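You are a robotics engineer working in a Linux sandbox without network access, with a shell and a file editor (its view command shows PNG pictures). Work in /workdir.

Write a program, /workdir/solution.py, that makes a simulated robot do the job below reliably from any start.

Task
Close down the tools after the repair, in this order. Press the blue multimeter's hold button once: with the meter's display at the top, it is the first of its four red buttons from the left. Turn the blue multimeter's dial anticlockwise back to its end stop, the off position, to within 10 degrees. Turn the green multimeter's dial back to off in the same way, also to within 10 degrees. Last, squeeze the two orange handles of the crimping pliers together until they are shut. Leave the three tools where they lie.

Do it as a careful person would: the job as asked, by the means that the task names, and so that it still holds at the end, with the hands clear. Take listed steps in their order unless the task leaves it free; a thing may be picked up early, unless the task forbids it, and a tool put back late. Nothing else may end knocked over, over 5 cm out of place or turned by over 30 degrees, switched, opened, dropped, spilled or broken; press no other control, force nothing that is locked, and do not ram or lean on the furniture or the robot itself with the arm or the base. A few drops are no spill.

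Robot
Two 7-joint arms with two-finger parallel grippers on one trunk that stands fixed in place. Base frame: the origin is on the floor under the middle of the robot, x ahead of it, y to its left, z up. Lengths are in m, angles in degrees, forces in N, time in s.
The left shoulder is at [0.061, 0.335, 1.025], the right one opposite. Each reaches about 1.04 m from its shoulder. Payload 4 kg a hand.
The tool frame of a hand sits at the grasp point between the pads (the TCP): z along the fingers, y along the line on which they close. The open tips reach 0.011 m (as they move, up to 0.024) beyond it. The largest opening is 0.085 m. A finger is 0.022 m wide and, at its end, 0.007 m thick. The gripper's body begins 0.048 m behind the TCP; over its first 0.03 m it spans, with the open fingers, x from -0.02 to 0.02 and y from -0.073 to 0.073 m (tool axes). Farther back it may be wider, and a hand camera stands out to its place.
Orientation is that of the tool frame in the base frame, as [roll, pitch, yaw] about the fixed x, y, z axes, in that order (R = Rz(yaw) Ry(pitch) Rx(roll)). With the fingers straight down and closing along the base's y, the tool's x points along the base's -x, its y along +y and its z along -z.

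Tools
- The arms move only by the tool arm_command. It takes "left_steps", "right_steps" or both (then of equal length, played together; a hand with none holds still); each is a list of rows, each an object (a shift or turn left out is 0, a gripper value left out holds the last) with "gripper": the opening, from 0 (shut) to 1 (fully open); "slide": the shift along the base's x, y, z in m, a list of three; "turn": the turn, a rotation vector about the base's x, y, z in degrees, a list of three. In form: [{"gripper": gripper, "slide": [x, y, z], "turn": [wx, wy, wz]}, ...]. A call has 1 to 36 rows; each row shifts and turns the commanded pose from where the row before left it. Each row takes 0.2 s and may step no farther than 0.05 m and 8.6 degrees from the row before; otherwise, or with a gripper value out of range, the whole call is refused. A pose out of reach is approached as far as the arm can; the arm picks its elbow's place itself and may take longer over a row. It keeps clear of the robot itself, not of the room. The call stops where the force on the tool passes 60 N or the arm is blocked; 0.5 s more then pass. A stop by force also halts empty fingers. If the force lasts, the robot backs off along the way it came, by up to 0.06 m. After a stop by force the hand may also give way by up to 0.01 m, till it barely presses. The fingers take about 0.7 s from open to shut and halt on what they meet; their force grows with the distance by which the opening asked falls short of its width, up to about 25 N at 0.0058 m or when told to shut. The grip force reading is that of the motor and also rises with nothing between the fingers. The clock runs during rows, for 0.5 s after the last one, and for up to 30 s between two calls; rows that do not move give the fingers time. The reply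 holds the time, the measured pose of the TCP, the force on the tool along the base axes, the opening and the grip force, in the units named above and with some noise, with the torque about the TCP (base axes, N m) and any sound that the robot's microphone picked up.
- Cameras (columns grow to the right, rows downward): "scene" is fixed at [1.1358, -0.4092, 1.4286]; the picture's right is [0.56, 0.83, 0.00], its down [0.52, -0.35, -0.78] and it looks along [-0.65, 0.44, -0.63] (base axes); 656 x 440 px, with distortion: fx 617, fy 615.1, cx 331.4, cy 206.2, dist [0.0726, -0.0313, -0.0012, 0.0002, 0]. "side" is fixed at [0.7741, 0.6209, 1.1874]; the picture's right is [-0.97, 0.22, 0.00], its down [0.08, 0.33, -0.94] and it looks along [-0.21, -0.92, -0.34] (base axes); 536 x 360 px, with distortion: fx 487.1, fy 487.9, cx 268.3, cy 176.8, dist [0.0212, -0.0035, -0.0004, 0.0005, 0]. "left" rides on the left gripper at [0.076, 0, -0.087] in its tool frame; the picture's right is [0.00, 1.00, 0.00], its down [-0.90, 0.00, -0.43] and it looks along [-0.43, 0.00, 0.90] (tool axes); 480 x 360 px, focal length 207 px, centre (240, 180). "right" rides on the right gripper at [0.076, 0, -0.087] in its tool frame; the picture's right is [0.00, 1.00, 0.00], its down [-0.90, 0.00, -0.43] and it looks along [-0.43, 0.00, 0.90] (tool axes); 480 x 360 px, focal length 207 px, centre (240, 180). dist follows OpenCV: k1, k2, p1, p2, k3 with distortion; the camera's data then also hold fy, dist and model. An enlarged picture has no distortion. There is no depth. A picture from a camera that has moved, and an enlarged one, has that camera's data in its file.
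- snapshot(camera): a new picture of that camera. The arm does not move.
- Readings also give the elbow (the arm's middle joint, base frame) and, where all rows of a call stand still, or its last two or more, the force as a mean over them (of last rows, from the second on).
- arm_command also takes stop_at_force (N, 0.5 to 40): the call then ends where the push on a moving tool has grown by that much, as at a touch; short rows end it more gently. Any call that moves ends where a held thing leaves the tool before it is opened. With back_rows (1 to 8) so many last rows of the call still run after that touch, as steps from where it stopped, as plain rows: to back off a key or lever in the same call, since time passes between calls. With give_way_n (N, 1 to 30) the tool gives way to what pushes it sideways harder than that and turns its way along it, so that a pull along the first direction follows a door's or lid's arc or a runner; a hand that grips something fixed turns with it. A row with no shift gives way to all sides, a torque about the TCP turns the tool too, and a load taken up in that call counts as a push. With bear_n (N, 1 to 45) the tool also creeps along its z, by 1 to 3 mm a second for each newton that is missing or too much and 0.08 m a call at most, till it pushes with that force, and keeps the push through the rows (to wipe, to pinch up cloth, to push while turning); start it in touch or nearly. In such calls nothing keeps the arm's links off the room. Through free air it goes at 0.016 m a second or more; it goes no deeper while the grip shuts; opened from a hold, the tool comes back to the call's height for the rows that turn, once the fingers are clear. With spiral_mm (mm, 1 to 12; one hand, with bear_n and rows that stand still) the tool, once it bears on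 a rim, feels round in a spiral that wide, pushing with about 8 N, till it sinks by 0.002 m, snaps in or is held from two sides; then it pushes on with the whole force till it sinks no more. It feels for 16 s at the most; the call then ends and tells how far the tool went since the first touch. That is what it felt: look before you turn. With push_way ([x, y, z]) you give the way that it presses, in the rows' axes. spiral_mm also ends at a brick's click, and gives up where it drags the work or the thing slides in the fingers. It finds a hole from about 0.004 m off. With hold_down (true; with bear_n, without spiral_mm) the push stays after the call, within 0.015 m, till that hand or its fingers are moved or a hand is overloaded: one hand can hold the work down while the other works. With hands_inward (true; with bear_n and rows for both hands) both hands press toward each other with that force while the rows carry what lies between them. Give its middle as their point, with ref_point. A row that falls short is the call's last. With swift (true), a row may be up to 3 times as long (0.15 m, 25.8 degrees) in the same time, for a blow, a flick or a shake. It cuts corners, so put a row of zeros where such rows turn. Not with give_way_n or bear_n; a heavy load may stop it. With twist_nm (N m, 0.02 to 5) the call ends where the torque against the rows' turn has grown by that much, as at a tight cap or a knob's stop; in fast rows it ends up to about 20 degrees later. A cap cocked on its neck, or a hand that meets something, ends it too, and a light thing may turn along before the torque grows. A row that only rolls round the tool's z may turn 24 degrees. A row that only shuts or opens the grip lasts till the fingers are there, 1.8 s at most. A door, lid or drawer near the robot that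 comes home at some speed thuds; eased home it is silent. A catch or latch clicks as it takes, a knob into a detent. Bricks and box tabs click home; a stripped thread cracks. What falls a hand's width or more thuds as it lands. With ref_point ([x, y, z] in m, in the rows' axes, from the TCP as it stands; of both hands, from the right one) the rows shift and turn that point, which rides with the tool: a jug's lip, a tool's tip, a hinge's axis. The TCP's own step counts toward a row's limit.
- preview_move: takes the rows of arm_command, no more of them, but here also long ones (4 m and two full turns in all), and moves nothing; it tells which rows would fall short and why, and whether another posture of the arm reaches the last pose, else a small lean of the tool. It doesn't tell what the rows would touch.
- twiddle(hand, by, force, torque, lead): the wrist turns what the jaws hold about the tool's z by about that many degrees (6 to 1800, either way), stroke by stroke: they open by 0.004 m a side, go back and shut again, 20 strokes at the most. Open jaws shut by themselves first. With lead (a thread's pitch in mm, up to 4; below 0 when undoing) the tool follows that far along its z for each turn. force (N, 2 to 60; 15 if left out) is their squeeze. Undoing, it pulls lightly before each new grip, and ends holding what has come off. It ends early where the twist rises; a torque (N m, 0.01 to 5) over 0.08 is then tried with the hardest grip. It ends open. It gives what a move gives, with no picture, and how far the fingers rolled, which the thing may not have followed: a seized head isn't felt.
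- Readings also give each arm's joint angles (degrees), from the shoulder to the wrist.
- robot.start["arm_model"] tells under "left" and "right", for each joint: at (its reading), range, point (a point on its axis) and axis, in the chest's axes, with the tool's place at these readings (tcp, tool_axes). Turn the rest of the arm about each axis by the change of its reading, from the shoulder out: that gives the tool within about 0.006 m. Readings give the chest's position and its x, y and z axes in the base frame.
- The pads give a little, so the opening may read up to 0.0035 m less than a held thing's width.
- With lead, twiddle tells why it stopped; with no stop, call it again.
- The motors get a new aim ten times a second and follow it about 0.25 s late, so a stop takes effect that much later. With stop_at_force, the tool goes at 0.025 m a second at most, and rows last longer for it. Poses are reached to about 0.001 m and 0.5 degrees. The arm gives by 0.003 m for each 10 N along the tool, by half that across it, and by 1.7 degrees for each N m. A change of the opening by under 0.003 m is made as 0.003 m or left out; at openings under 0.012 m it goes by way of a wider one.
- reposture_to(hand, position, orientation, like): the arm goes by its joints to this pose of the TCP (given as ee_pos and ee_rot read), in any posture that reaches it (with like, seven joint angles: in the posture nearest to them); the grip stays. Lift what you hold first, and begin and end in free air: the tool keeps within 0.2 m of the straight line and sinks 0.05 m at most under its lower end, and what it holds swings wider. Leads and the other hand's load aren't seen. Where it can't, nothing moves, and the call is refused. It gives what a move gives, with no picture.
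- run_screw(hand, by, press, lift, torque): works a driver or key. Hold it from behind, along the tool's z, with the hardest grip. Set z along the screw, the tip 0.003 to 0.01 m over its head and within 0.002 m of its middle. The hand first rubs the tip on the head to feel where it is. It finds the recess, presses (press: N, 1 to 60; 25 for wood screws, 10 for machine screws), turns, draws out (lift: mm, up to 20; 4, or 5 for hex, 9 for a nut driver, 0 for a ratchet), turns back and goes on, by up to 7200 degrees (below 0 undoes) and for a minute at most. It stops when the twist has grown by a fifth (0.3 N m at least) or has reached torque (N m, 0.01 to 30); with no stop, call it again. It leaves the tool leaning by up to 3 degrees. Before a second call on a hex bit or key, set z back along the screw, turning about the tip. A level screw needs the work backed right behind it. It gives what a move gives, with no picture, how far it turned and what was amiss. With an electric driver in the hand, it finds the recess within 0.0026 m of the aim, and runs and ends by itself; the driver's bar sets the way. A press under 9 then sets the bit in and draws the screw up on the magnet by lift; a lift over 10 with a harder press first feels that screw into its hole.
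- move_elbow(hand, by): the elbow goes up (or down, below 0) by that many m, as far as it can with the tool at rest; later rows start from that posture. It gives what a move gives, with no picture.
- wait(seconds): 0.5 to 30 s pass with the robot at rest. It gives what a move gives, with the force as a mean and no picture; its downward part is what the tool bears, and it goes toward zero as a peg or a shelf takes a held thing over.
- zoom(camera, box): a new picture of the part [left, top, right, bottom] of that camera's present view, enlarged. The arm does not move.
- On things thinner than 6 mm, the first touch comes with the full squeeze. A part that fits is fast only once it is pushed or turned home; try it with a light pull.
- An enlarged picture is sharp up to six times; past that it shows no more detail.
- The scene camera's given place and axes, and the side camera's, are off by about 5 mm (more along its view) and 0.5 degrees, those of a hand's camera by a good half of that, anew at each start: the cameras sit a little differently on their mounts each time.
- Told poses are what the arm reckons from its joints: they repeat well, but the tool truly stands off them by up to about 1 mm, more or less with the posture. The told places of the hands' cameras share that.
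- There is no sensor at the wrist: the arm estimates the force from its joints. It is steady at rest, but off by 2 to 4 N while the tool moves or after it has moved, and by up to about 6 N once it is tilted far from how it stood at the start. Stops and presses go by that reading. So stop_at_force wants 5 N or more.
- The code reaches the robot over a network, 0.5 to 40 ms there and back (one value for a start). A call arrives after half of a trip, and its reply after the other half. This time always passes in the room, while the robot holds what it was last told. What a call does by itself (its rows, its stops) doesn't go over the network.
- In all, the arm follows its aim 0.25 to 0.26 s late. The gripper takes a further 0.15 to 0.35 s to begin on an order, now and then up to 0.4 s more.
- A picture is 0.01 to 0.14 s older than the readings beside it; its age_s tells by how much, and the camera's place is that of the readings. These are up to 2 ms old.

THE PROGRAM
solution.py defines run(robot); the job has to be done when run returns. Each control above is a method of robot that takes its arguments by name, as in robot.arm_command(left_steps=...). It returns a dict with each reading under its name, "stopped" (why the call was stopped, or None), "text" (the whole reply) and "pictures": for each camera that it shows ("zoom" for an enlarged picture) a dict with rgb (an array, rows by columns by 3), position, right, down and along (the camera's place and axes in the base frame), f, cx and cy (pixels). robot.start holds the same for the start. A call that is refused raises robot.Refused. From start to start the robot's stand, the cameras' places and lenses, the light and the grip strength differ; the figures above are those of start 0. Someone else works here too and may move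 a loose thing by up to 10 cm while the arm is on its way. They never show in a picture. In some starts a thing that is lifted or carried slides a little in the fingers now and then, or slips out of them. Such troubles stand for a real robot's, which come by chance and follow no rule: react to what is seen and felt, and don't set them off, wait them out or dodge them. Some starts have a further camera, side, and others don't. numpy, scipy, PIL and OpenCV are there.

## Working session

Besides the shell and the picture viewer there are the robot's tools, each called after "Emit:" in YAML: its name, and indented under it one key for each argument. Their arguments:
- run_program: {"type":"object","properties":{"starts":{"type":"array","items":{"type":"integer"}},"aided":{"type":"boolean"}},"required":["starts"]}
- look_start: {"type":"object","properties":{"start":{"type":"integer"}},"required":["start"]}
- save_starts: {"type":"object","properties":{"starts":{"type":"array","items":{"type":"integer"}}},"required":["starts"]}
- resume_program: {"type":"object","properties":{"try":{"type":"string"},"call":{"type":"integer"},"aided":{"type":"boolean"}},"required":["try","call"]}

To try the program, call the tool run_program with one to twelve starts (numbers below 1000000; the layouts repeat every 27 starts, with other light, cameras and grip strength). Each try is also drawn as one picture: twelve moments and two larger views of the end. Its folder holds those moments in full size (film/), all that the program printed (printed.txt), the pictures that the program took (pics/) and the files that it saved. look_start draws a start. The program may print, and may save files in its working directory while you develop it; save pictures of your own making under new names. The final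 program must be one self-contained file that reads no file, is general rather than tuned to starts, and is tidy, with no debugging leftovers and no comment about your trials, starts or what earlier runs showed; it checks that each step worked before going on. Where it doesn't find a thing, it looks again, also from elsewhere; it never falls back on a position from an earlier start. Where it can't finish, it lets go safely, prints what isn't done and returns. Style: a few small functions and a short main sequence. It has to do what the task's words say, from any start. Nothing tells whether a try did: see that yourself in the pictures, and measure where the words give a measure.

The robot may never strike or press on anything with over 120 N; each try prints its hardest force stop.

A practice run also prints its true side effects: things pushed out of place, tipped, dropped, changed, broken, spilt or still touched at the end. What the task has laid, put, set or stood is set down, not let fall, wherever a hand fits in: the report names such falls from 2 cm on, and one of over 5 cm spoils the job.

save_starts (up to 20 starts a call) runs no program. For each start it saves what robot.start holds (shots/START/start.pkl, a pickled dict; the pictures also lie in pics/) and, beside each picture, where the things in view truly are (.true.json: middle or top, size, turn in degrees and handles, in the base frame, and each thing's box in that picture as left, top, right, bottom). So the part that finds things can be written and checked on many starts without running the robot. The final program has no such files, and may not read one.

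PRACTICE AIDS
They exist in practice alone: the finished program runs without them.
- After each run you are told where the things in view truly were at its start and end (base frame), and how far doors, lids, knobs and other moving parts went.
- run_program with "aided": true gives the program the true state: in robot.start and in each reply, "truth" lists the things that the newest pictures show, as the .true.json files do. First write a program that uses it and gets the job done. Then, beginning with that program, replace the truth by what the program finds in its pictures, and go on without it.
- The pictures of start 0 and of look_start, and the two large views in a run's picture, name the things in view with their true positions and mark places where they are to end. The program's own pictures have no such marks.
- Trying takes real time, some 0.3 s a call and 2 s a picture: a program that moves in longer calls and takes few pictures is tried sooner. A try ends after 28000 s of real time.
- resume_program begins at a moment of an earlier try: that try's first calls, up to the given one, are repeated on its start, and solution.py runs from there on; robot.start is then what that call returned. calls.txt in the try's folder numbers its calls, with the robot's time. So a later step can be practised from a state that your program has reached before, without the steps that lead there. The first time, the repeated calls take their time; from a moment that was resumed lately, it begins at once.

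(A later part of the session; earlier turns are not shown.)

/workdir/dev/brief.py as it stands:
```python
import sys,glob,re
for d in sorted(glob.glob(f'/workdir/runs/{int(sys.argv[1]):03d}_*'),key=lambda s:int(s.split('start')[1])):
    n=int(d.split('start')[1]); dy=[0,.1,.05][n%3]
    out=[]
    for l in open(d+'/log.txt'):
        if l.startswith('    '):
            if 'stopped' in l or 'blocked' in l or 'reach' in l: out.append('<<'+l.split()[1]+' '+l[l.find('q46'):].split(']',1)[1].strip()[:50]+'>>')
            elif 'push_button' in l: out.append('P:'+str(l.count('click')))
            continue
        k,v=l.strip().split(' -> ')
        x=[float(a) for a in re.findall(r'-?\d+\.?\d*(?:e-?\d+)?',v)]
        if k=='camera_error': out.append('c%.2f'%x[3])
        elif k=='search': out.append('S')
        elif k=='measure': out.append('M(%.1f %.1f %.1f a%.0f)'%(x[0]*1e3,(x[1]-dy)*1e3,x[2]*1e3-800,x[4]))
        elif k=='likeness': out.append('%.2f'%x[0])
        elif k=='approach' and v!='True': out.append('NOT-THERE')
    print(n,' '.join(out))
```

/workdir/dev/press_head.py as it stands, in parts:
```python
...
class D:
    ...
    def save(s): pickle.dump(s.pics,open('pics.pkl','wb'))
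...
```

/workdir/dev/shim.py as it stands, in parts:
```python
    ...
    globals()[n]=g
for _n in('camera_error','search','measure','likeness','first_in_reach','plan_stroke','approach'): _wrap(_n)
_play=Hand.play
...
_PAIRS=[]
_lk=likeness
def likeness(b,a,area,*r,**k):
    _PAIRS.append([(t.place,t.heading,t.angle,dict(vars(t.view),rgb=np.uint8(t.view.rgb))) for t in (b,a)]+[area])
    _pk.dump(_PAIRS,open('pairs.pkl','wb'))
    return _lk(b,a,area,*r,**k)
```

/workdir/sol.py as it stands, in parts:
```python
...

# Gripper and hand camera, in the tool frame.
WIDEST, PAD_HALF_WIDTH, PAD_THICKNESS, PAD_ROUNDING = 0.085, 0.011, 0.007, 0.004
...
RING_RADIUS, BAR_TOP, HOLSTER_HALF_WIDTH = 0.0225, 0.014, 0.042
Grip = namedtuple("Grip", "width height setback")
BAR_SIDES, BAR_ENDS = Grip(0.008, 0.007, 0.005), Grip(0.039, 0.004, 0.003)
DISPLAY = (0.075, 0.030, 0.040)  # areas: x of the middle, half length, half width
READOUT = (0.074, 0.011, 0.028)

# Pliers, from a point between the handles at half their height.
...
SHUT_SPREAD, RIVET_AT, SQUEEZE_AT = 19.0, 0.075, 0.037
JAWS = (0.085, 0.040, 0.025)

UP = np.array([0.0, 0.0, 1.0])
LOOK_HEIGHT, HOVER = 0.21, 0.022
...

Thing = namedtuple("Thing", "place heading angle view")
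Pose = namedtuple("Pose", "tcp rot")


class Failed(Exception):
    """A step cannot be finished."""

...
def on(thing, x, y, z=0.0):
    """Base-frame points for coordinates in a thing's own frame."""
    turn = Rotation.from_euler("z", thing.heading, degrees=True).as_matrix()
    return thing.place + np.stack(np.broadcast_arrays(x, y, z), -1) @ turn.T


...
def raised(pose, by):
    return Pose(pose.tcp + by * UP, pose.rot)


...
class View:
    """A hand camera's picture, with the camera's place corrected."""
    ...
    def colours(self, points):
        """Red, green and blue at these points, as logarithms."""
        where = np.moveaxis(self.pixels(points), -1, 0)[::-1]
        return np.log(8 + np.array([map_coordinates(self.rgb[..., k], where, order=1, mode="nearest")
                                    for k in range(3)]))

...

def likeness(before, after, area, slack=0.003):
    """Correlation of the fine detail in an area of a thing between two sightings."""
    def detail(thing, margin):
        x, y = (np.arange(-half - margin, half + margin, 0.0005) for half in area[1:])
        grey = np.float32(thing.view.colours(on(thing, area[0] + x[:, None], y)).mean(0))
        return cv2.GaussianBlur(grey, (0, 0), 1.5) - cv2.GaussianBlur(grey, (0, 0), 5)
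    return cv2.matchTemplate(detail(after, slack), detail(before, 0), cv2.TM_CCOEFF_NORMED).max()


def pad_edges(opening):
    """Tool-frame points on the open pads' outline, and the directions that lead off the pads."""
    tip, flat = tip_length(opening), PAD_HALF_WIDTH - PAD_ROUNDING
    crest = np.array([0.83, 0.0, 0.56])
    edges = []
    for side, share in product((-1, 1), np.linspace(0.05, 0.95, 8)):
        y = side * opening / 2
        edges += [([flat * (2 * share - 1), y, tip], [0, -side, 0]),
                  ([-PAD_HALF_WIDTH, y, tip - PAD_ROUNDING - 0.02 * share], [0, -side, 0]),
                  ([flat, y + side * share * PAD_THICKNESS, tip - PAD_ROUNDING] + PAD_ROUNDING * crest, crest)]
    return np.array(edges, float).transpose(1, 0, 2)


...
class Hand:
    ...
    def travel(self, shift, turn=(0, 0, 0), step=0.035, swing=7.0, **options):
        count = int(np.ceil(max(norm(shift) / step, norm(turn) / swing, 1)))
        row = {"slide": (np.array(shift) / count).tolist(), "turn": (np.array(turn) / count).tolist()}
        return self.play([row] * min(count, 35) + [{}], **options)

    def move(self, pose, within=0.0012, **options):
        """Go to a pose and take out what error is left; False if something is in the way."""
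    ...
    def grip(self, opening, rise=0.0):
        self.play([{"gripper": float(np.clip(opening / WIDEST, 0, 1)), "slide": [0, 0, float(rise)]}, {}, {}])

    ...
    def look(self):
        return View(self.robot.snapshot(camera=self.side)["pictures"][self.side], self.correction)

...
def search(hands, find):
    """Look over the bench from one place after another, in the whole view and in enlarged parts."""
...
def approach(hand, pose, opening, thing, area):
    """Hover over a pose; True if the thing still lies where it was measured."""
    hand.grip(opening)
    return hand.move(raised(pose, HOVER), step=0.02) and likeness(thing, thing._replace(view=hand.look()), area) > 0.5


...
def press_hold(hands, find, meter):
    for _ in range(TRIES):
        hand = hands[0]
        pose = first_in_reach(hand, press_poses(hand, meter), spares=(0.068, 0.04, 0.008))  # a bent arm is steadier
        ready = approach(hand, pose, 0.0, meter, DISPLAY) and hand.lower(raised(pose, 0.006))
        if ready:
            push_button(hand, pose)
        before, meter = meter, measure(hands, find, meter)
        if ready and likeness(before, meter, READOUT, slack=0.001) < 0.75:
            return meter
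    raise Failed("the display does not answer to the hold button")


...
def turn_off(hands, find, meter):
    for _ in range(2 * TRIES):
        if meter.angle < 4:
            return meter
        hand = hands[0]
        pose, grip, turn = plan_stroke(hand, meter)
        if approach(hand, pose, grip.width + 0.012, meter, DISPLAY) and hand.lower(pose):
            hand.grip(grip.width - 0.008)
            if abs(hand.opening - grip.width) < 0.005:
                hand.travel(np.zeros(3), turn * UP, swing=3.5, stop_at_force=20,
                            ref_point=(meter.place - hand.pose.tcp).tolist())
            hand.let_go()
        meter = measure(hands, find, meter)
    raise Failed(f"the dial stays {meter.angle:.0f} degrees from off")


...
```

```bash
cd /workdir && python3 dev/brief.py 25; ls runs/025_start17/pics | tail -8
```

```text
17 c0.61 c0.60 S M(799.4 -70.7 37.6 a89) 0.77 P:1 P:0 M(799.6 -70.7 37.8 a89) 0.19 0.89 M(799.2 -71.6 37.6 a21) 0.90 M(799.1 -71.9 37.6 a0) S M(818.8 109.4 37.1 a135) 0.90 M(818.2 109.1 37.0 a56) 0.89 M(817.8 108.6 37.4 a0) S M(753.8 -218.8 7.6 a24) 0.50 NOT-THERE M(753.8 -218.7 7.6 a24) 0.48 NOT-THERE M(754.0 -218.9 7.6 a24) 0.49 NOT-THERE M(753.8 -218.4 7.6 a24) 0.47 NOT-THERE M(754.0 -218.6 7.6 a24) 0.48 NOT-THERE M(754.0 -218.7 7.6 a24)
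18 c0.60 c0.66 S M(799.1 -70.1 37.6 a90) 0.79 P:1 P:0 M(799.0 -70.1 38.4 a89) 0.20 0.88 M(798.8 -69.7 37.6 a23) 0.88 M(799.0 -69.7 37.8 a1) S M(819.9 109.1 37.9 a135) 0.89 M(818.3 107.7 38.0 a56) 0.92 M(817.9 107.0 37.7 a0) S M(753.7 -217.5 7.8 a24) 0.47 NOT-THERE M(753.5 -217.5 7.8 a24) 0.46 NOT-THERE M(753.8 -217.7 7.8 a24) 0.43 NOT-THERE M(753.5 -217.8 7.8 a24) 0.48 NOT-THERE M(753.8 -217.6 7.8 a24) 0.45 NOT-THERE M(753.5 -217.7 7.8 a24)
19 c0.67 c0.65 S M(801.1 -71.0 39.7 a89) 0.83 P:1 P:0 M(800.6 -70.9 40.1 a89) 0.21 0.93 M(800.5 -70.4 39.8 a16) 0.92 M(800.5 -70.9 39.6 a1) S M(820.1 109.6 38.9 a135) 0.92 M(820.1 109.1 39.1 a55) 0.92 M(820.4 108.5 39.0 a0) S M(755.4 -218.8 9.6 a24) 0.49 NOT-THERE M(755.6 -218.9 9.6 a24) 0.46 NOT-THERE M(755.6 -218.7 9.6 a24) 0.46 NOT-THERE M(755.4 -218.9 9.6 a24) 0.44 NOT-THERE M(755.6 -218.8 9.6 a24) 0.46 NOT-THERE M(755.5 -218.8 9.6 a24)
150_zoom.json
150_zoom.png
154_right.json
154_right.png
157_right.json
157_right.png
158_zoom.json
158_zoom.png
```

```bash
cd /workdir && cat > dev/t10.py <<'E'
import sys,pickle,glob; sys.path[:0]=['/workdir','/workdir/dev']
from sol import *
from PIL import Image
def load(d):
    out=[]
    for p in pickle.load(open(d+'/pairs.pkl','rb')):
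        T=[]
        for pl,h,a,v in p[:2]:
            V=View.__new__(View); V.__dict__.update(v); V.rgb=np.float32(V.rgb); T.append(Thing(pl,h,a,V))
        out.append(T+[p[2]])
    return out
def rectv(t,x0,x1,hy,res=0.0005):
    x=np.arange(x0,x1,res); y=np.arange(-hy,hy,res)
    return np.uint8(np.clip(np.exp(t.view.colours(on(t,x[None,:],-y[:,None])))-8,0,255)).transpose(1,2,0)
if __name__=='__main__':
    rows=[]
    for d in sys.argv[1:]:
        b,a,area=load(d)[-1]
        rows.append(np.hstack([rectv(b,-.08,.15,.07),rectv(a,-.08,.15,.07),cv2.resize(np.uint8(a.view.rgb),(373,280))])[:280])
    Image.fromarray(np.vstack(rows)).save('m.png')
E
python3 dev/t10.py runs/025_start17 runs/025_start18 runs/025_start19
```

```text
(no output)
```

View /workdir/m.png

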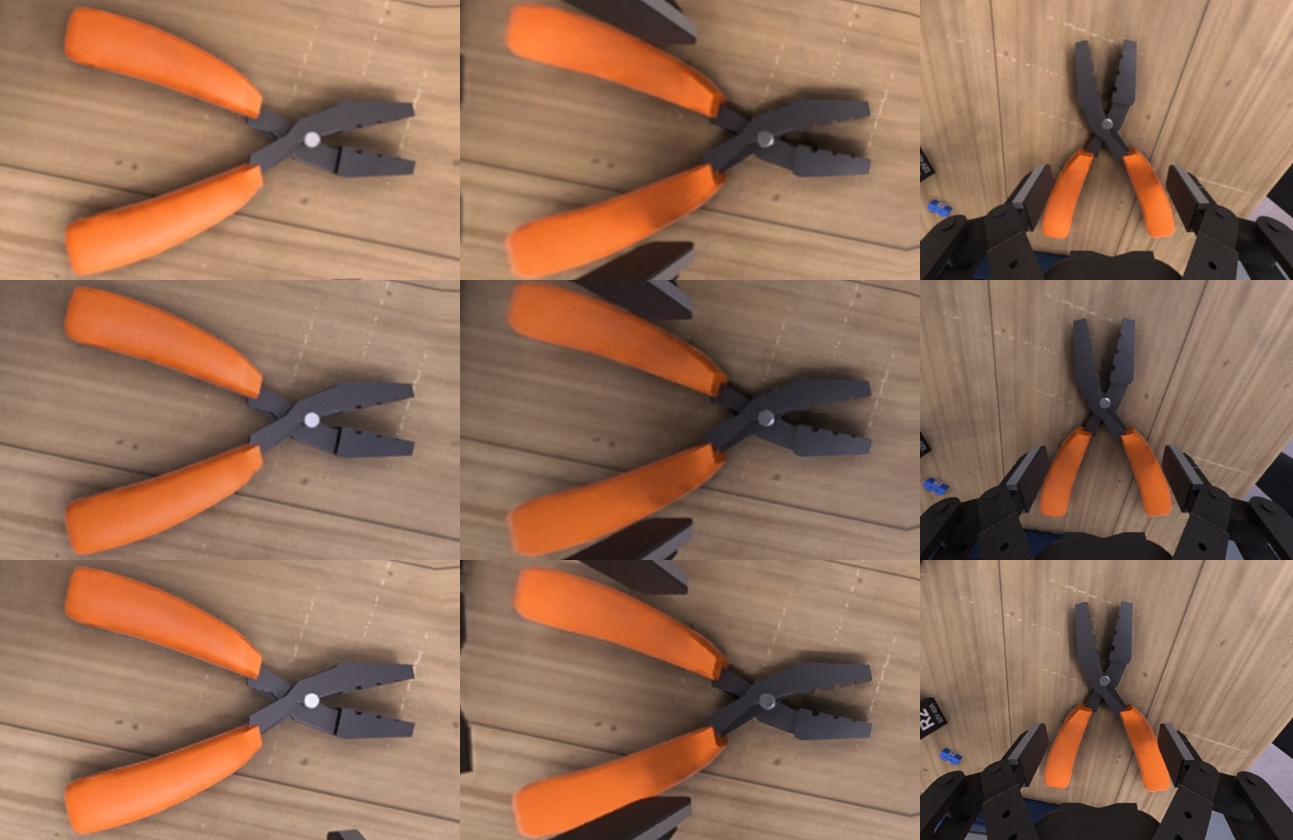

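```bash
cd /workdir && cat > dev/t11.py <<'E'
from t10 import *
def lk(before, after, area, slack=0.003, res=0.0005, col=False):
    def detail(thing, margin):
        x, y = (np.arange(-half - margin, half + margin, res) for half in area[1:])
        c = np.float32(thing.view.colours(on(thing, area[0] + x[:, None], y)))
        g = np.ascontiguousarray(c.transpose(1,2,0)) if col else c.mean(0)
        return cv2.GaussianBlur(g, (0, 0), 1.5) - cv2.GaussianBlur(g, (0, 0), 5)
    return cv2.matchTemplate(detail(after, slack), detail(before, 0), cv2.TM_CCOEFF_NORMED).max()
rng=np.random.default_rng(0)
P=[load(d)[-1] for d in sorted(glob.glob('/workdir/runs/025_*'))]
for area in [(0.085,0.04,0.025),(0.06,0.06,0.03),(0.04,0.08,0.035)]:
  for res,col in[(0.0005,0),(0.001,0),(0.001,1),(0.0015,1),(0.002,1)]:
    o=[round(float(lk(b,a,area,res=res,col=col)),2) for b,a,_ in P]
    f=[]
    for r in(0.006,0.01,0.02,0.04,0.08):
        f.append(round(float(max(lk(b,a._replace(place=a.place+r*np.array([np.cos(t),np.sin(t),0])),area,res=res,col=col) for b,a,_ in P for t in np.arange(0,6.28,0.2618))),2))
    print(area,res,col,o,f)
print('meters')
for d in sorted(glob.glob('/workdir/runs/025_*')):
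  for col in (0,1):
    o=[]
    for b,a,area in load(d):
        if area[0]>0.08: continue
        if area[1]<0.02: o.append(('R',round(float(lk(b,a,area,0.001,col=col)),2))); continue
        o.append((round(float(lk(b,a,area,col=col)),2),[round(float(max(lk(b,a._replace(place=a.place+r*np.array([np.cos(t),np.sin(t),0])),area,col=col) for t in np.arange(0,6.28,0.2618*2))),2) for r in (0.006,0.01,0.02)]))
    print(col,o)
E
cd dev && python3 t11.py
```

```text
(0.085, 0.04, 0.025) 0.0005 0 [0.48, 0.45, 0.46] [0.5, 0.2, 0.17, 0.13, 0.15]
(0.085, 0.04, 0.025) 0.001 0 [0.66, 0.64, 0.63] [0.67, 0.43, 0.24, 0.24, 0.32]
(0.085, 0.04, 0.025) 0.001 1 [0.68, 0.67, 0.65] [0.69, 0.44, 0.22, 0.21, 0.26]
(0.085, 0.04, 0.025) 0.0015 1 [0.75, 0.75, 0.74] [0.76, 0.62, 0.3, 0.23, 0.29]
(0.085, 0.04, 0.025) 0.002 1 [0.8, 0.79, 0.77] [0.81, 0.71, 0.42, 0.28, 0.36]
(0.06, 0.06, 0.03) 0.0005 0 [0.47, 0.45, 0.46] [0.49, 0.22, 0.13, 0.11, 0.12]
(0.06, 0.06, 0.03) 0.001 0 [0.67, 0.67, 0.65] [0.69, 0.49, 0.2, 0.25, 0.22]
(0.06, 0.06, 0.03) 0.001 1 [0.7, 0.7, 0.69] [0.71, 0.48, 0.17, 0.2, 0.18]
(0.06, 0.06, 0.03) 0.0015 1 [0.73, 0.76, 0.73] [0.75, 0.6, 0.29, 0.27, 0.23]
(0.06, 0.06, 0.03) 0.002 1 [0.79, 0.8, 0.76] [0.8, 0.69, 0.44, 0.31, 0.33]
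(0.04, 0.08, 0.035) 0.0005 0 [0.42, 0.4, 0.42] [0.43, 0.2, 0.13, 0.11, 0.09]
(0.04, 0.08, 0.035) 0.001 0 [0.66, 0.64, 0.64] [0.67, 0.47, 0.16, 0.26, 0.16]
(0.04, 0.08, 0.035) 0.001 1 [0.68, 0.68, 0.68] [0.7, 0.47, 0.16, 0.22, 0.13]
(0.04, 0.08, 0.035) 0.0015 1 [0.74, 0.75, 0.73] [0.76, 0.6, 0.27, 0.29, 0.2]
(0.04, 0.08, 0.035) 0.002 1 [0.77, 0.78, 0.76] [0.79, 0.7, 0.42, 0.31, 0.28]
meters
0 [(0.77, [0.51, 0.47, 0.44]), ('R', 0.19), (0.89, [0.6, 0.56, 0.49]), (0.9, [0.63, 0.61, 0.58]), (0.9, [0.63, 0.42, 0.41]), (0.89, [0.66, 0.48, 0.49])]
1 [(0.77, [0.52, 0.46, 0.44]), ('R', 0.19), (0.89, [0.6, 0.56, 0.49]), (0.9, [0.63, 0.6, 0.57]), (0.9, [0.62, 0.42, 0.41]), (0.89, [0.65, 0.47, 0.49])]
0 [(0.79, [0.64, 0.49, 0.44]), ('R', 0.2), (0.88, [0.66, 0.56, 0.48]), (0.88, [0.66, 0.56, 0.48]), (0.89, [0.63, 0.44, 0.39]), (0.92, [0.62, 0.49, 0.5])]
1 [(0.79, [0.63, 0.49, 0.44]), ('R', 0.2), (0.88, [0.65, 0.55, 0.48]), (0.88, [0.66, 0.55, 0.48]), (0.89, [0.63, 0.43, 0.39]), (0.92, [0.63, 0.48, 0.49])]
0 [(0.83, [0.49, 0.48, 0.4]), ('R', 0.21), (0.93, [0.58, 0.55, 0.45]), (0.92, [0.65, 0.6, 0.53]), (0.92, [0.74, 0.42, 0.43]), (0.92, [0.84, 0.47, 0.43])]
1 [(0.83, [0.49, 0.47, 0.41]), ('R', 0.21), (0.93, [0.57, 0.55, 0.45]), (0.92, [0.65, 0.58, 0.53]), (0.92, [0.73, 0.41, 0.43]), (0.91, [0.84, 0.46, 0.44])]
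```

```bash
cd /workdir && python3 - <<'E'
s=open('sol.py').read()
s=s.replace('''Grip = namedtuple("Grip", "width height setback")
BAR_SIDES''','''BAR_SIDES''')
s=s.replace('''DISPLAY = (0.075, 0.030, 0.040)  # areas: x of the middle, half length, half width
READOUT = (0.074, 0.011, 0.028)
''','''DISPLAY, READOUT = Area(0.075, 0.030, 0.040, 0.0005), Area(0.074, 0.011, 0.028, 0.0005)
''')
s=s.replace('JAWS = (0.085, 0.040, 0.025)','JAWS = Area(0.065, 0.060, 0.030, 0.001)')
s=s.replace('''
Thing = namedtuple("Thing", "place heading angle view")
Pose = namedtuple("Pose", "tcp rot")

''','''
''')
s=s.replace('''# Gripper and hand camera''','''Thing = namedtuple("Thing", "place heading angle view")
Pose = namedtuple("Pose", "tcp rot")
Grip = namedtuple("Grip", "width height setback")
Area = namedtuple("Area", "x half_length half_width grain")

# Gripper and hand camera''')
a=s.index('def likeness'); b=s.index('def pad_edges')
s=s[:a]+'''def compare(before, after, area, slack):
    """How well an area of a thing matches between two sightings at best, and at what shift."""
    def detail(thing, margin):
        x, y = (np.arange(-half - margin, half + margin, area.grain) for half in area[1:3])
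        grey = np.float32(thing.view.colours(on(thing, area.x + x[:, None], y)).mean(0))
        return cv2.GaussianBlur(grey, (0, 0), 1.5) - cv2.GaussianBlur(grey, (0, 0), 5)
    scores = cv2.matchTemplate(detail(after, slack), detail(before, 0), cv2.TM_CCOEFF_NORMED)
    _, likeness, _, where = cv2.minMaxLoc(scores)
    return likeness, norm(np.multiply(where, area.grain) - slack)


'''+s[b:]
s=s.replace('''    return hand.move(raised(pose, HOVER), step=0.02) and likeness(thing, thing._replace(view=hand.look()), area) > 0.5
''','''    arrived = hand.move(raised(pose, HOVER), step=0.02)
    likeness, shift = compare(thing, thing._replace(view=hand.look()), area, slack=0.03)
    return arrived and likeness > 0.45 and shift < 7 * area.grain
''')
s=s.replace('likeness(before, meter, READOUT, slack=0.001) < 0.75','compare(before, meter, READOUT, slack=0.001)[0] < 0.75')
open('sol.py','w').write(s)
s=open('dev/shim.py').read()
s=s.replace("'likeness'","'compare'").replace("_lk=likeness","_lk=compare").replace("def likeness","def compare").replace("+[area])","+[tuple(area)])")
open('dev/shim.py','w').write(s)
s=open('dev/brief.py').read()
s=s.replace("        elif k=='likeness'","        elif k=='compare': out.append('%.2f@%.1f'%(x[0],x[1]*1e3))\n        elif k=='likeness'")
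open('dev/brief.py','w').write(s)
E
cat > dev/t11.py <<'E'
from t10 import *
import collections,os
T=collections.defaultdict(list); F=collections.defaultdict(list)
for d in sorted(glob.glob('/workdir/runs/025_*')+glob.glob('/workdir/runs/016_*')):
    if not os.path.exists(d+'/pairs.pkl'): continue
    for i,(b,a,area) in enumerate(load(d)):
        if area[1]<0.02: continue
        k='pl' if area[0]>0.08 else 'press' if i==0 else 'dial'
        if k=='pl' and '016' in d: continue
        A=JAWS if k=='pl' else DISPLAY
        T[k].append(compare(b,a,A,0.03))
        for r in(0.006,0.01,0.02,0.04,0.06,0.09):
            for t in np.arange(0,6.28,0.785):
                l,s=compare(b,a._replace(place=a.place+r*np.array([np.cos(t),np.sin(t),0])),A,0.03)
                F[k,r].append(l>0.45 and s<7*A.grain)
for k,v in T.items(): v=np.array(v); print(k,len(v),v[:,0].min(),np.round(np.sort(v[:,1])[-8:]*1e3,1))
print({k:(sum(v),len(v)) for k,v in F.items()})
E
cd dev && python3 t11.py
```

```text
press 12 0.7187864184379578 [0.5 0.5 0.7 0.7 0.7 0.7 1.1 1.1]
dial 49 0.7814106345176697 [1.1 1.1 1.1 1.1 1.1 1.4 1.5 2. ]
pl 15 0.6227719187736511 [2.2 2.2 2.2 2.8 2.8 2.8 2.8 3.2]
{('press', 0.006): (np.int64(0), 96), ('press', 0.01): (np.int64(0), 96), ('press', 0.02): (np.int64(0), 96), ('press', 0.04): (np.int64(0), 96), ('press', 0.06): (0, 96), ('press', 0.09): (0, 96), ('dial', 0.006): (np.int64(0), 392), ('dial', 0.01): (np.int64(0), 392), ('dial', 0.02): (np.int64(0), 392), ('dial', 0.04): (np.int64(0), 392), ('dial', 0.06): (0, 392), ('dial', 0.09): (0, 392), ('pl', 0.006): (np.int64(72), 120), ('pl', 0.01): (np.int64(1), 120), ('pl', 0.02): (np.int64(0), 120), ('pl', 0.04): (np.int64(0), 120), ('pl', 0.06): (0, 120), ('pl', 0.09): (0, 120)}
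```

```bash
cd /workdir && sed -i 's/shift < 7 \* area.grain/shift < 6 * area.grain/' sol.py && cat sol.py dev/shim.py > solution.py; grep -n "measure ->\|plan_stroke" runs/025_start19/log.txt; awk '/plan_stroke/{n++} n>=3' runs/025_start19/log.txt | grep -v "measure\|station" | head -24 | cut -c1-230
```

```text
14:measure -> Thing([0.8011, 0.029, 0.8397], h=0.1, a=89.1)
25:measure -> Thing([0.8006, 0.0291, 0.8401], h=-0.0, a=89.3)
27:plan_stroke -> Pose([0.7908, 0.029, 0.8731], [0.0, -35.0, 0.7]) 0.008 73.7368
39:measure -> Thing([0.8005, 0.0296, 0.8398], h=1.0, a=16.2)
40:plan_stroke -> Pose([0.7952, 0.031, 0.8686], [0.0, -32.0, -15.2]) 0.039 16.2201
52:measure -> Thing([0.8005, 0.0291, 0.8396], h=1.2, a=0.7)
60:measure -> Thing([0.8201, 0.2096, 0.8389], h=-0.2, a=135.2)
61:plan_stroke -> Pose([0.8181, 0.2117, 0.8722], [0.0, -20.0, -45.3]) 0.008 87.452
73:measure -> Thing([0.8201, 0.2091, 0.8391], h=7.3, a=55.0)
74:plan_stroke -> Pose([0.8199, 0.2094, 0.8678], [0.0, -20.0, -47.7]) 0.039 55.0263
86:measure -> Thing([0.8204, 0.2085, 0.839], h=7.5, a=0.3)
94:measure -> Thing([0.7554, -0.1188, 0.8096], h=-78.0, a=23.6)
102:measure -> Thing([0.7556, -0.1189, 0.8096], h=-78.0, a=23.7)
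110:measure -> Thing([0.7556, -0.1187, 0.8096], h=-78.0, a=23.6)
118:measure -> Thing([0.7554, -0.1189, 0.8096], h=-78.0, a=23.6)
126:measure -> Thing([0.7556, -0.1188, 0.8096], h=-78.0, a=23.7)
134:measure -> Thing([0.7555, -0.1188, 0.8096], h=-77.9, a=23.6)
plan_stroke -> Pose([0.8181, 0.2117, 0.8722], [0.0, -20.0, -45.3]) 0.008 87.452
    left g/approach/grip 3 t=89.3 Pose([0.7718, 0.2168, 0.943], [0.3, -15.1, -9.5]) F [0.8, -0.5, 0.3] w 0.02 q46 [46.9, -0.7, 66.6, 0.9]    
    left approach/move/travel 7 t=91.3 Pose([0.8185, 0.2119, 0.8938], [-0.3, -20.2, -45.3]) F [0.9, -0.9, 0.4] w 0.02 q46 [33.7, -2.3, 68.4, 41.5]    
likeness -> 0.9162
approach -> True
    left lower/move/travel 9 t=93.6 Pose([0.818, 0.212, 0.8731], [0.2, -20.1, -45.4]) F [0.7, 0.1, -0.3] w 0.02 q46 [36.7, -2.1, 64.9, 41.8]    
    left close_down/turn_off/grip 3 t=95.3 Pose([0.8172, 0.2116, 0.8717], [0.1, -19.7, -45.4]) F [-0.6, -0.4, 0.2] w 0.0085 q46 [36.2, -2.0, 65.4, 41.5]    
    left close_down/turn_off/travel 26 t=101.8 Pose([0.8184, 0.2073, 0.8728], [0.3, -19.6, 42.0]) F [-2.3, 0.1, 1.1] w 0.0085 q46 [22.2, -2.8, 78.2, -55.4] click   
    left turn_off/let_go/grip 3 t=104.3 Pose([0.8184, 0.2075, 0.8728], [0.3, -19.6, 42.0]) F [-0.3, -0.3, 0.9] w 0.0208 q46 [22.1, -2.8, 78.3, -55.4]    
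    left turn_off/let_go/travel 4 t=105.6 Pose([0.8186, 0.2074, 0.8944], [0.3, -19.6, 42.0]) F [0.7, -0.1, -0.1] w 0.0208 q46 [17.4, -2.9, 82.6, -55.0]    
plan_stroke -> Pose([0.8199, 0.2094, 0.8678], [0.0, -20.0, -47.7]) 0.039 55.0263
    left g/approach/grip 3 t=111.3 Pose([0.7695, 0.2172, 0.9458], [0.0, -15.4, -9.3]) F [0.8, -0.2, -1.1] w 0.0512 q46 [48.1, -2.7, 66.0, 1.7]    
    left approach/move/travel 7 t=113.2 Pose([0.8196, 0.2095, 0.8895], [0.1, -19.9, -47.7]) F [1.3, -0.6, -0.5] w 0.0512 q46 [31.8, -3.9, 69.8, 44.2]    
likeness -> 0.9164
approach -> True
    left lower/move/travel 9 t=115.6 Pose([0.8195, 0.2092, 0.8683], [0.0, -20.0, -47.7]) F [-0.3, 0.2, 1.1] w 0.0512 q46 [34.4, -3.9, 66.6, 44.7]    
    left close_down/turn_off/grip 3 t=117.3 Pose([0.8194, 0.2093, 0.8686], [0.1, -19.9, -47.7]) F [0.2, 0.5, 1.9] w 0.04 q46 [34.4, -3.9, 66.7, 44.7]    
    left close_down/turn_off/travel 17 t=121.2 Pose([0.8201, 0.2087, 0.8687], [-0.1, -20.0, 7.3]) F [0.0, 0.5, 1.1] w 0.04 q46 [44.6, -3.8, 56.9, -16.8] click, click   
    left turn_off/let_go/grip 3 t=122.7 Pose([0.8201, 0.2088, 0.8687], [-0.1, -20.0, 7.3]) F [0.8, -0.2, -0.1] w 0.0525 q46 [44.7, -3.8, 56.9, -16.8]    
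    left turn_off/let_go/travel 4 t=124.1 Pose([0.82, 0.2084, 0.8907], [-0.1, -20.0, 7.3]) F [1.3, -0.4, 0.1] w 0.0525 q46 [42.6, -3.7, 59.9, -16.8]    
    left g/search/grip 3 t=132.2 Pose([0.6695, 0.0055, 1.0244], [0.3, -25.8, -0.4]) F [1.4, 0.9, -0.7] w 0.0853 q46 [60.3, 3.9, 59.4, -32.3]    
search -> Thing([0.7568, -0.1211, 0.8096], h=-76.6, a=21.5)
first_in_reach -> Pose([0.7627, -0.1551, 0.8165], [2.0, 0.2, -78.0])
    right g/approach/grip 3 t=140.3 Pose([0.7092, -0.1351, 0.9155], [0.0, -15.0, 16.8]) F [-0.4, 0.5, 1.1] w 0.0853 q46 [63.1, 20.8, 57.4, -12.1]    
```

```bash
cd /workdir && cat > dev/heads.py <<'E'
import sys,glob,re
import numpy as np
for r in sys.argv[1:]:
  for d in sorted(glob.glob(f'/workdir/runs/{int(r):03d}_*'),key=lambda s:int(s.split('start')[1])):
    out=[];prev=None;st=None
    for l in open(d+'/log.txt'):
        x=[float(a) for a in re.findall(r'-?\d+\.?\d*(?:e-?\d+)?',l)]
        if l.startswith('plan_stroke'): st=x
        if 'turn_off/travel' in l: F=re.search(r'F (\[.*?\])',l).group(1).replace(' ','')
        if l.startswith('measure'):
            if st: out.append('%s%.0f: %.1f° %.1fmm F%s'%('S' if st[-2]<0.02 else 'E',st[-1],x[3]-prev[3],1e3*np.hypot(x[0]-prev[0],x[1]-prev[1]),F.split(',')[2][:-1]))
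            prev=x; st=None
    print(d[14:],' | '.join(out))
E
python3 dev/heads.py 15 16 25
python3 - <<'E'
s=open('/workdir/sol.py').read()
s=s.replace('''            if abs(hand.opening - grip.width) < 0.005:
''','''            if abs(hand.opening - grip.width) < 0.005:
                hand.travel(-0.002 * UP)  # a light push keeps the meter from turning along
''')
open('/workdir/sol.py','w').write(s)
E
cat sol.py dev/shim.py > solution.py
```

```text
015_start0 S66: 0.5° 0.8mm F2.4 | E24: 0.0° 1.5mm F0.1 | S80: 1.0° 1.9mm F-2.6 | E57: 0.4° 1.0mm F-1.9
015_start1 S74: 1.1° 0.8mm F-0.5 | E16: 0.1° 0.2mm F1.6 | S87: 0.6° 1.2mm F-0.6 | E45: 0.3° 1.5mm F0.3
015_start2 S70: 0.9° 1.0mm F-0.8 | E20: 0.0° 0.3mm F0.7 | S75: -0.1° 0.8mm F0.3 | E59: 0.2° 0.4mm F-0.9
016_start3 S67: 0.8° 0.1mm F0.0 | E24: 0.0° 0.2mm F1.3 | S79: 0.4° 1.1mm F-0.8 | E56: 0.1° 0.1mm F1.4
016_start4 S75: 0.6° 1.4mm F2.6 | E17: 0.3° 0.4mm F1.5 | S87: 0.8° 2.2mm F-0.3 | E45: 0.0° 0.2mm F0.2
016_start5 S70: 1.6° 0.8mm F-0.4 | E21: 0.0° 0.8mm F0.2 | S84: 0.1° 1.8mm F0.5 | E52: 0.1° 2.2mm F1.1
016_start6 S66: 0.1° 0.2mm F1.8 | E23: 0.1° 0.0mm F2.0 | S80: 0.8° 1.9mm F-0.2 | E56: 0.2° 1.9mm F0.0
016_start7 S74: 1.4° 1.0mm F-0.5 | E18: 0.2° 0.4mm F2.1 | S87: 0.2° 1.6mm F-2.1 | E45: 0.2° 0.4mm F-0.4
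016_start8 S71: 1.0° 0.7mm F-0.2 | E20: 0.1° 0.7mm F2.1 | S84: 0.3° 2.0mm F0.0 | E51: 0.1° 0.2mm F0.2
016_start9 S66: 0.1° 0.7mm F4.5 | E23: 0.1° 0.7mm F0.7 | S76: 0.9° 0.4mm F0.4 | E61: 0.4° 0.7mm F2.8
016_start10 S74: 0.0° 0.8mm F2.5 | E16: 0.3° 0.7mm F1.3 | S88: -0.1° 0.1mm F-0.4 | E45: 1.4° 0.6mm F-0.7
016_start11 S70: 0.8° 0.6mm F0.5 | E20: 0.1° 0.5mm F1.3 | S83: 0.5° 0.3mm F-0.6 | E52: 0.2° 0.7mm F0.7
025_start17 S70: 2.1° 1.0mm F-2.0 | E21: 0.0° 0.3mm F-1.9 | S79: 1.0° 0.7mm F0.0 | E56: 0.1° 0.6mm F1.9
025_start18 S66: 1.0° 0.4mm F0.0 | E23: 0.1° 0.2mm F0.9 | S79: 1.0° 2.1mm F-0.7 | E57: 0.6° 0.8mm F-1.3
025_start19 S74: 1.0° 0.5mm F2.1 | E16: 0.2° 0.5mm F2.7 | S87: 7.5° 0.5mm F1.1 | E55: 0.2° 0.7mm F1.1
```

Emit:
run_program:
  starts: [19,20,21]

```text
start 19: the program ran to its end; ended at 172 s after 120 calls; force stops 0; side effects: none; picture: runs/026_start19/film.png
truly, at the start (base frame, m): blue multimeter hold button middle [0.843, 0.055, 0.84], slid to -0.0 (shut 0.0, open 0.002); blue multimeter dial middle [0.8, 0.03, 0.843], turned to 90.0 degrees (shut 0.0, open 180.0); green multimeter dial middle [0.82, 0.21, 0.843], turned to 135.0 degrees (shut 0.0, open 180.0); crimping pliers handle middle [0.726, -0.138, 0.808], turned to 24.0 degrees (shut 0.0, open 28.0); crimping pliers middle [0.783, -0.152, 0.808], turned -90.0 degrees; black bench probe middle [0.715, 0.139, 0.83], turned -138.0 degrees; black lead plug middle [0.751, 0.21, 0.842], turned -90.0 degrees; red lead plug middle [0.751, 0.188, 0.842], turned -90.0 degrees; blue multimeter rel button middle [0.843, 0.005, 0.84], slid to -0.0 (shut 0.0, open 0.002); blue multimeter middle [0.817, 0.03, 0.819], turned -90.0 degrees; blue multimeter max button middle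 [0.843, 0.021, 0.84], slid to -0.0 (shut 0.0, open 0.002)
truly, at the end (base frame, m): blue multimeter hold button middle [0.843, 0.055, 0.84], slid to -0.0 (shut 0.0, open 0.002); blue multimeter dial middle [0.8, 0.029, 0.843], turned to 1.0 degrees (shut 0.0, open 180.0); green multimeter dial middle [0.819, 0.209, 0.843], turned to 0.4 degrees (shut 0.0, open 180.0); crimping pliers handle middle [0.739, -0.134, 0.808], turned to -0.0 degrees (shut 0.0, open 28.0); black lead plug middle [0.749, 0.209, 0.842], turned -90.0 degrees; red lead plug middle [0.749, 0.187, 0.842], turned -90.0 degrees; black bench lead middle [0.807, 0.254, 0.831]; black bench probe middle [0.717, 0.138, 0.827], turned -141.0 degrees; green multimeter hold button middle [0.862, 0.234, 0.84], slid to -0.0 (shut 0.0, open 0.002); green multimeter middle [0.836, 0.209, 0.819], turned -90.0 degrees; green multimeter light button middle [0.862, 0.218, 0.84], slid to -0.0 (shut 0.0, open 0.002); red bench probe middle [0.775, 0.15, 0.806], turned 175.0 degrees; green multimeter max button middle [0.862, 0.201, 0.84], slid to -0.0 (shut 0.0, open 0.002); blue ring lug middle [0.891, -0.376, 0.803], turned -85.0 degrees; crimping pliers middle [0.776, -0.155, 0.808], turned -78.0 degrees; green multimeter rel button middle [0.862, 0.184, 0.84], slid to -0.0 (shut 0.0, open 0.002)
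truly, parts that move: blue multimeter hold button slides from 0 (shut) to 2 (open) mm: -0 at the start, -0 to 1.5 on the way, -0 at the end; blue multimeter dial turns from 0 (shut) to 180 (open) degrees: 90 at the start, 1 to 90 on the way, 1 at the end; green multimeter dial turns from 0 (shut) to 180 (open) degrees: 135 at the start, 0.3 to 135.4 on the way, 0.4 at the end; crimping pliers handle turns from 0 (shut) to 28 (open) degrees: 24 at the start, -0 to 24 on the way, -0 at the end; blue multimeter rel button slides from 0 (shut) to 2 (open) mm: -0 at the start, -0 to -0 on the way, -0 at the end; blue multimeter max button slides from 0 (shut) to 2 (open) mm: -0 at the start, -0 to -0 on the way, -0 at the end; right bench drawer slides from 0 (shut) to 320 (open) mm: 0 at the start, 0 to 0 on the way, 0 at the end; green multimeter hold button slides from 0 (shut) to 2 (open) mm: -0 at the start, -0 to -0 on the way, -0 at the end
Done: press the hold button
Done: turn the blue meter off
Done: turn the green meter off
Done: shut the pliers

start 20: the program ran to its end; ended at 171 s after 122 calls; force stops 0; side effects: none; picture: runs/026_start20/film.png
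truly, at the start (base frame, m): blue multimeter hold button middle [0.843, 0.005, 0.84], slid to -0.0 (shut 0.0, open 0.002); blue multimeter dial middle [0.8, -0.02, 0.843], turned to 90.0 degrees (shut 0.0, open 180.0); green multimeter dial middle [0.82, 0.16, 0.843], turned to 135.0 degrees (shut 0.0, open 180.0); crimping pliers handle middle [0.726, -0.188, 0.808], turned to 24.0 degrees (shut 0.0, open 28.0); crimping pliers middle [0.783, -0.202, 0.808], turned -90.0 degrees; black bench probe middle [0.715, 0.089, 0.83], turned -138.0 degrees; black lead plug middle [0.751, 0.16, 0.842], turned -90.0 degrees; red lead plug middle [0.751, 0.138, 0.842], turned -90.0 degrees; blue multimeter rel button middle [0.843, -0.045, 0.84], slid to -0.0 (shut 0.0, open 0.002)
truly, at the end (base frame, m): blue multimeter hold button middle [0.843, 0.004, 0.84], slid to -0.0 (shut 0.0, open 0.002); blue multimeter dial middle [0.8, -0.021, 0.843], turned to 0.2 degrees (shut 0.0, open 180.0); green multimeter dial middle [0.82, 0.16, 0.843], turned to 0.5 degrees (shut 0.0, open 180.0); crimping pliers handle middle [0.74, -0.183, 0.808], turned to -0.0 degrees (shut 0.0, open 28.0); black lead plug middle [0.751, 0.16, 0.842], turned -90.0 degrees; red lead plug middle [0.751, 0.138, 0.842], turned -90.0 degrees; black bench lead middle [0.806, 0.205, 0.831]; crimping pliers middle [0.777, -0.204, 0.808], turned -79.0 degrees; black bench probe middle [0.715, 0.089, 0.83], turned -138.0 degrees; blue ring lug middle [0.891, -0.426, 0.803], turned -85.0 degrees; green multimeter hold button middle [0.863, 0.185, 0.84], slid to -0.0 (shut 0.0, open 0.002); green multimeter light button middle [0.863, 0.168, 0.84], slid to -0.0 (shut 0.0, open 0.002); green multimeter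 middle [0.837, 0.16, 0.819], turned -90.0 degrees; relay middle [0.91, -0.3, 0.82], turned -40.0 degrees; green multimeter max button middle [0.863, 0.151, 0.84], slid to -0.0 (shut 0.0, open 0.002); red bench probe middle [0.775, 0.101, 0.806], turned 175.0 degrees
truly, parts that move: blue multimeter hold button slides from 0 (shut) to 2 (open) mm: -0 at the start, -0 to 1.5 on the way, -0 at the end; blue multimeter dial turns from 0 (shut) to 180 (open) degrees: 90 at the start, 0.2 to 90 on the way, 0.2 at the end; green multimeter dial turns from 0 (shut) to 180 (open) degrees: 135 at the start, 0.5 to 135 on the way, 0.5 at the end; crimping pliers handle turns from 0 (shut) to 28 (open) degrees: 24 at the start, -0 to 24 on the way, -0 at the end; blue multimeter rel button slides from 0 (shut) to 2 (open) mm: -0 at the start, -0 to -0 on the way, -0 at the end; green multimeter hold button slides from 0 (shut) to 2 (open) mm: -0 at the start, -0 to -0 on the way, -0 at the end; green multimeter light button slides from 0 (shut) to 2 (open) mm: -0 at the start, -0 to -0 on the way, -0 at the end; green multimeter max button slides from 0 (shut) to 2 (open) mm: -0 at the start, -0 to -0 on the way, -0 at the end
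Done: press the hold button
Done: turn the blue meter off
Done: turn the green meter off
Done: shut the pliers

start 21: the program ran to its end; ended at 172 s after 116 calls; force stops 0; side effects: none; picture: runs/026_start21/film.png
truly, at the start (base frame, m): blue multimeter hold button middle [0.843, 0.005, 0.84], slid to -0.0 (shut 0.0, open 0.002); blue multimeter dial middle [0.8, -0.02, 0.843], turned to 90.0 degrees (shut 0.0, open 180.0); green multimeter dial middle [0.82, 0.16, 0.843], turned to 135.0 degrees (shut 0.0, open 180.0); crimping pliers handle middle [0.726, -0.188, 0.808], turned to 24.0 degrees (shut 0.0, open 28.0); black bench probe middle [0.715, 0.089, 0.83], turned -138.0 degrees; black lead plug middle [0.751, 0.16, 0.842], turned -90.0 degrees; red lead plug middle [0.751, 0.138, 0.842], turned -90.0 degrees; black bench lead middle [0.806, 0.205, 0.831]; red bench probe middle [0.775, 0.101, 0.806], turned 175.0 degrees; green multimeter middle [0.837, 0.16, 0.819], turned -90.0 degrees; green multimeter hold button middle [0.863, 0.185, 0.84], slid to -0.0 (shut 0.0, open 0.002); green multimeter light button middle [0.863, 0.168, 0.84], slid to -0.0 (shut 0.0, open 0.002); green multimeter max button middle [0.863, 0.151, 0.84], slid to -0.0 (shut 0.0, open 0.002); green multimeter rel button middle [0.863, 0.135, 0.84], slid to -0.0 (shut 0.0, open 0.002); blue multimeter middle [0.817, -0.02, 0.819], turned -90.0 degrees; red bench lead middle [0.862, 0.08, 0.81]
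truly, at the end (base frame, m): blue multimeter hold button middle [0.842, 0.004, 0.84], slid to -0.0 (shut 0.0, open 0.002); blue multimeter dial middle [0.799, -0.021, 0.843], turned to 0.3 degrees (shut 0.0, open 180.0); green multimeter dial middle [0.82, 0.16, 0.843], turned to 0.6 degrees (shut 0.0, open 180.0); crimping pliers handle middle [0.739, -0.182, 0.808], turned to 0.0 degrees (shut 0.0, open 28.0); black lead plug middle [0.75, 0.16, 0.842], turned -90.0 degrees; red lead plug middle [0.75, 0.138, 0.842], turned -90.0 degrees; black bench lead middle [0.806, 0.205, 0.831]; crimping pliers middle [0.776, -0.203, 0.808], turned -78.0 degrees; black bench probe middle [0.715, 0.089, 0.83], turned -138.0 degrees; blue ring lug middle [0.891, -0.426, 0.803], turned -85.0 degrees; green multimeter hold button middle [0.863, 0.185, 0.84], slid to -0.0 (shut 0.0, open 0.002); green multimeter light button middle [0.863, 0.168, 0.84], slid to -0.0 (shut 0.0, open 0.002); green multimeter middle [0.837, 0.16, 0.819], turned -90.0 degrees; relay middle [0.91, -0.3, 0.82], turned -40.0 degrees; green multimeter max button middle [0.863, 0.151, 0.84], slid to -0.0 (shut 0.0, open 0.002); red bench probe middle [0.775, 0.1, 0.806], turned 175.0 degrees
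truly, parts that move: blue multimeter hold button slides from 0 (shut) to 2 (open) mm: -0 at the start, -0 to 1.5 on the way, -0 at the end; blue multimeter dial turns from 0 (shut) to 180 (open) degrees: 90 at the start, 0.3 to 90.1 on the way, 0.3 at the end; green multimeter dial turns from 0 (shut) to 180 (open) degrees: 135 at the start, 0.6 to 135.1 on the way, 0.6 at the end; crimping pliers handle turns from 0 (shut) to 28 (open) degrees: 24 at the start, 0 to 24 on the way, 0 at the end; green multimeter hold button slides from 0 (shut) to 2 (open) mm: -0 at the start, -0 to -0 on the way, -0 at the end; green multimeter light button slides from 0 (shut) to 2 (open) mm: -0 at the start, -0 to -0 on the way, -0 at the end; green multimeter max button slides from 0 (shut) to 2 (open) mm: -0 at the start, -0 to -0 on the way, -0 at the end; green multimeter rel button slides from 0 (shut) to 2 (open) mm: -0 at the start, -0 to -0 on the way, -0 at the end
Done: press the hold button
Done: turn the blue meter off
Done: turn the green meter off
Done: shut the pliers
```

```bash
cd /workdir && python3 dev/brief.py 26; python3 dev/heads.py 26; grep "squeeze\|shut_pl" runs/026_start19/log.txt | cut -c1-170; grep push_button runs/026_*/log.txt | cut -c1-200
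```

```text
19 c0.67 c0.66 S M(800.8 -71.0 39.5 a90) 0.83@0.5 P:1 P:0 M(800.8 -71.1 39.7 a90) 0.19@1.4 0.92@0.7 M(800.7 -72.0 38.9 a15) 0.93@0.0 M(800.5 -71.9 39.7 a1) S M(820.1 109.6 38.9 a135) 0.92@1.1 M(819.1 109.1 39.7 a45) 0.90@1.6 M(818.6 108.8 38.9 a-0) S M(755.2 -219.1 9.7 a24) 0.62@1.0 M(756.9 -224.0 9.7 a-0)
20 c0.64 c0.62 S M(801.3 -69.4 40.1 a90) 0.80@1.0 P:1 P:0 M(801.4 -69.6 40.2 a90) 0.17@1.4 0.92@0.5 M(801.0 -70.3 39.7 a19) 0.92@0.5 M(800.8 -70.2 39.8 a-0) S M(820.4 110.1 38.8 a135) 0.95@1.5 M(820.3 110.3 38.9 a51) 0.92@1.0 M(820.2 110.4 38.9 a-0) S M(755.7 -217.7 9.8 a24) 0.61@2.2 M(758.1 -221.1 9.8 a-0)
21 c0.69 c0.57 S M(801.5 -21.2 40.4 a90) 0.81@0.7 P:1 P:0 M(801.4 -21.0 40.5 a90) 0.18@1.4 0.91@0.0 M(800.5 -21.8 40.3 a20) 0.92@0.7 M(800.3 -22.1 40.7 a1) S M(820.4 160.2 39.1 a135) 0.93@1.0 M(820.2 159.9 38.4 a51) 0.91@1.5 M(820.2 159.8 39.2 a-0) S M(755.6 -169.3 10.7 a24) 0.63@3.0 M(757.2 -172.1 10.7 a-0)
026_start19 S74: 0.3° 0.9mm F8.9 | E15: 0.2° 0.2mm F5.9 | S88: 0.0° 1.1mm F3.1 | E45: 0.3° 0.6mm F4.2
026_start20 S70: 0.2° 0.8mm F1.2 | E19: 0.1° 0.2mm F3.6 | S83: 0.0° 0.2mm F5.4 | E51: 0.0° 0.1mm F6.5
026_start21 S70: 0.1° 1.2mm F4.0 | E20: 0.3° 0.4mm F4.9 | S83: 0.0° 0.4mm F1.3 | E51: 0.0° 0.1mm F3.8
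    right shut_pliers/squeeze/grip 3 t=152.2 Pose([0.7629, -0.1557, 0.8191], [2.1, 0.2, -78.0]) F [-0.6, -0.4, 1.3] w 0.0805 q46 [23.3, -2.5, 82.9, -91.2]    
    right shut_pliers/squeeze/grip 3 t=153.3 Pose([0.7629, -0.1558, 0.8209], [2.1, 0.2, -78.0]) F [-0.7, -0.5, 1.1] w 0.0752 q46 [23.1, -2.5, 83.1, -91.2]    
    right shut_pliers/squeeze/grip 3 t=154.4 Pose([0.7632, -0.1561, 0.8218], [2.1, 0.2, -78.0]) F [-0.1, -0.9, 1.1] w 0.0705 q46 [23.0, -2.5, 83.2, -91.2]    
    right shut_pliers/squeeze/grip 3 t=155.5 Pose([0.7627, -0.1561, 0.8233], [2.1, 0.2, -78.0]) F [-0.6, -0.4, 0.4] w 0.0655 q46 [23.1, -2.5, 83.3, -91.2]    
    right shut_pliers/squeeze/grip 3 t=156.6 Pose([0.7632, -0.1561, 0.8246], [2.2, 0.2, -78.1]) F [-0.9, -1.0, 1.0] w 0.0605 q46 [23.0, -2.5, 83.4, -91.2]    
    right shut_pliers/squeeze/grip 3 t=157.7 Pose([0.7629, -0.1558, 0.8254], [2.1, 0.2, -78.1]) F [-1.0, -0.8, 0.8] w 0.0585 q46 [22.8, -2.5, 83.6, -91.3]    
    right shut_pliers/squeeze/grip 3 t=159.6 Pose([0.7629, -0.1561, 0.8267], [2.1, 0.1, -78.1]) F [-0.6, -0.8, -0.8] w 0.0585 q46 [22.6, -2.4, 83.9, -91.3]    
    right shut_pliers/let_go/grip 3 t=161.1 Pose([0.7629, -0.1562, 0.8276], [2.1, 0.1, -78.1]) F [-0.5, -1.0, 0.5] w 0.0705 q46 [22.4, -2.4, 84.0, -91.3]    
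    right shut_pliers/let_go/travel 4 t=163.2 Pose([0.7631, -0.1559, 0.8491], [2.1, 0.1, -78.1]) F [-1.1, -1.0, 1.3] w 0.0705 q46 [19.1, -2.5, 87.6, -91.4]    
runs/026_start19/log.txt:    right press_hold/push_button/travel 23 t=35.1 Pose([0.835, 0.0536, 0.8646], [20.1, -41.6, -6.9]) F [-1.9, -1.1, 5.9] w 0.0 q46 [56.9, 16.4, 17.5, -40.2] click   
runs/026_start19/log.txt:    right press_hold/push_button/travel 5 t=36.7 Pose([0.8352, 0.0534, 0.9019], [20.1, -41.5, -6.9]) F [-2.5, -0.8, 3.7] w 0.0 q46 [55.2, 15.9, 21.9, -38.7]    
runs/026_start20/log.txt:    right press_hold/push_button/travel 22 t=34.7 Pose([0.8393, 0.005, 0.8652], [18.7, -35.8, -7.7]) F [2.2, 1.9, 4.1] w 0.0 q46 [54.2, 27.4, 27.3, -41.8] click   
runs/026_start20/log.txt:    right press_hold/push_button/travel 5 t=36.2 Pose([0.8392, 0.0048, 0.9032], [18.7, -35.7, -7.7]) F [2.6, 1.0, -1.0] w 0.0 q46 [52.0, 26.3, 32.0, -39.9]    
runs/026_start21/log.txt:    right press_hold/push_button/travel 23 t=35.9 Pose([0.8389, 0.0033, 0.8659], [18.9, -35.9, -8.5]) F [0.8, 1.7, 5.9] w 0.0 q46 [54.6, 35.1, 28.1, -47.3] click   
runs/026_start21/log.txt:    right press_hold/push_button/travel 5 t=37.4 Pose([0.8381, 0.0033, 0.9026], [18.8, -35.8, -8.4]) F [1.7, 2.1, 2.4] w 0.0 q46 [52.7, 33.6, 32.5, -45.0]    
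```

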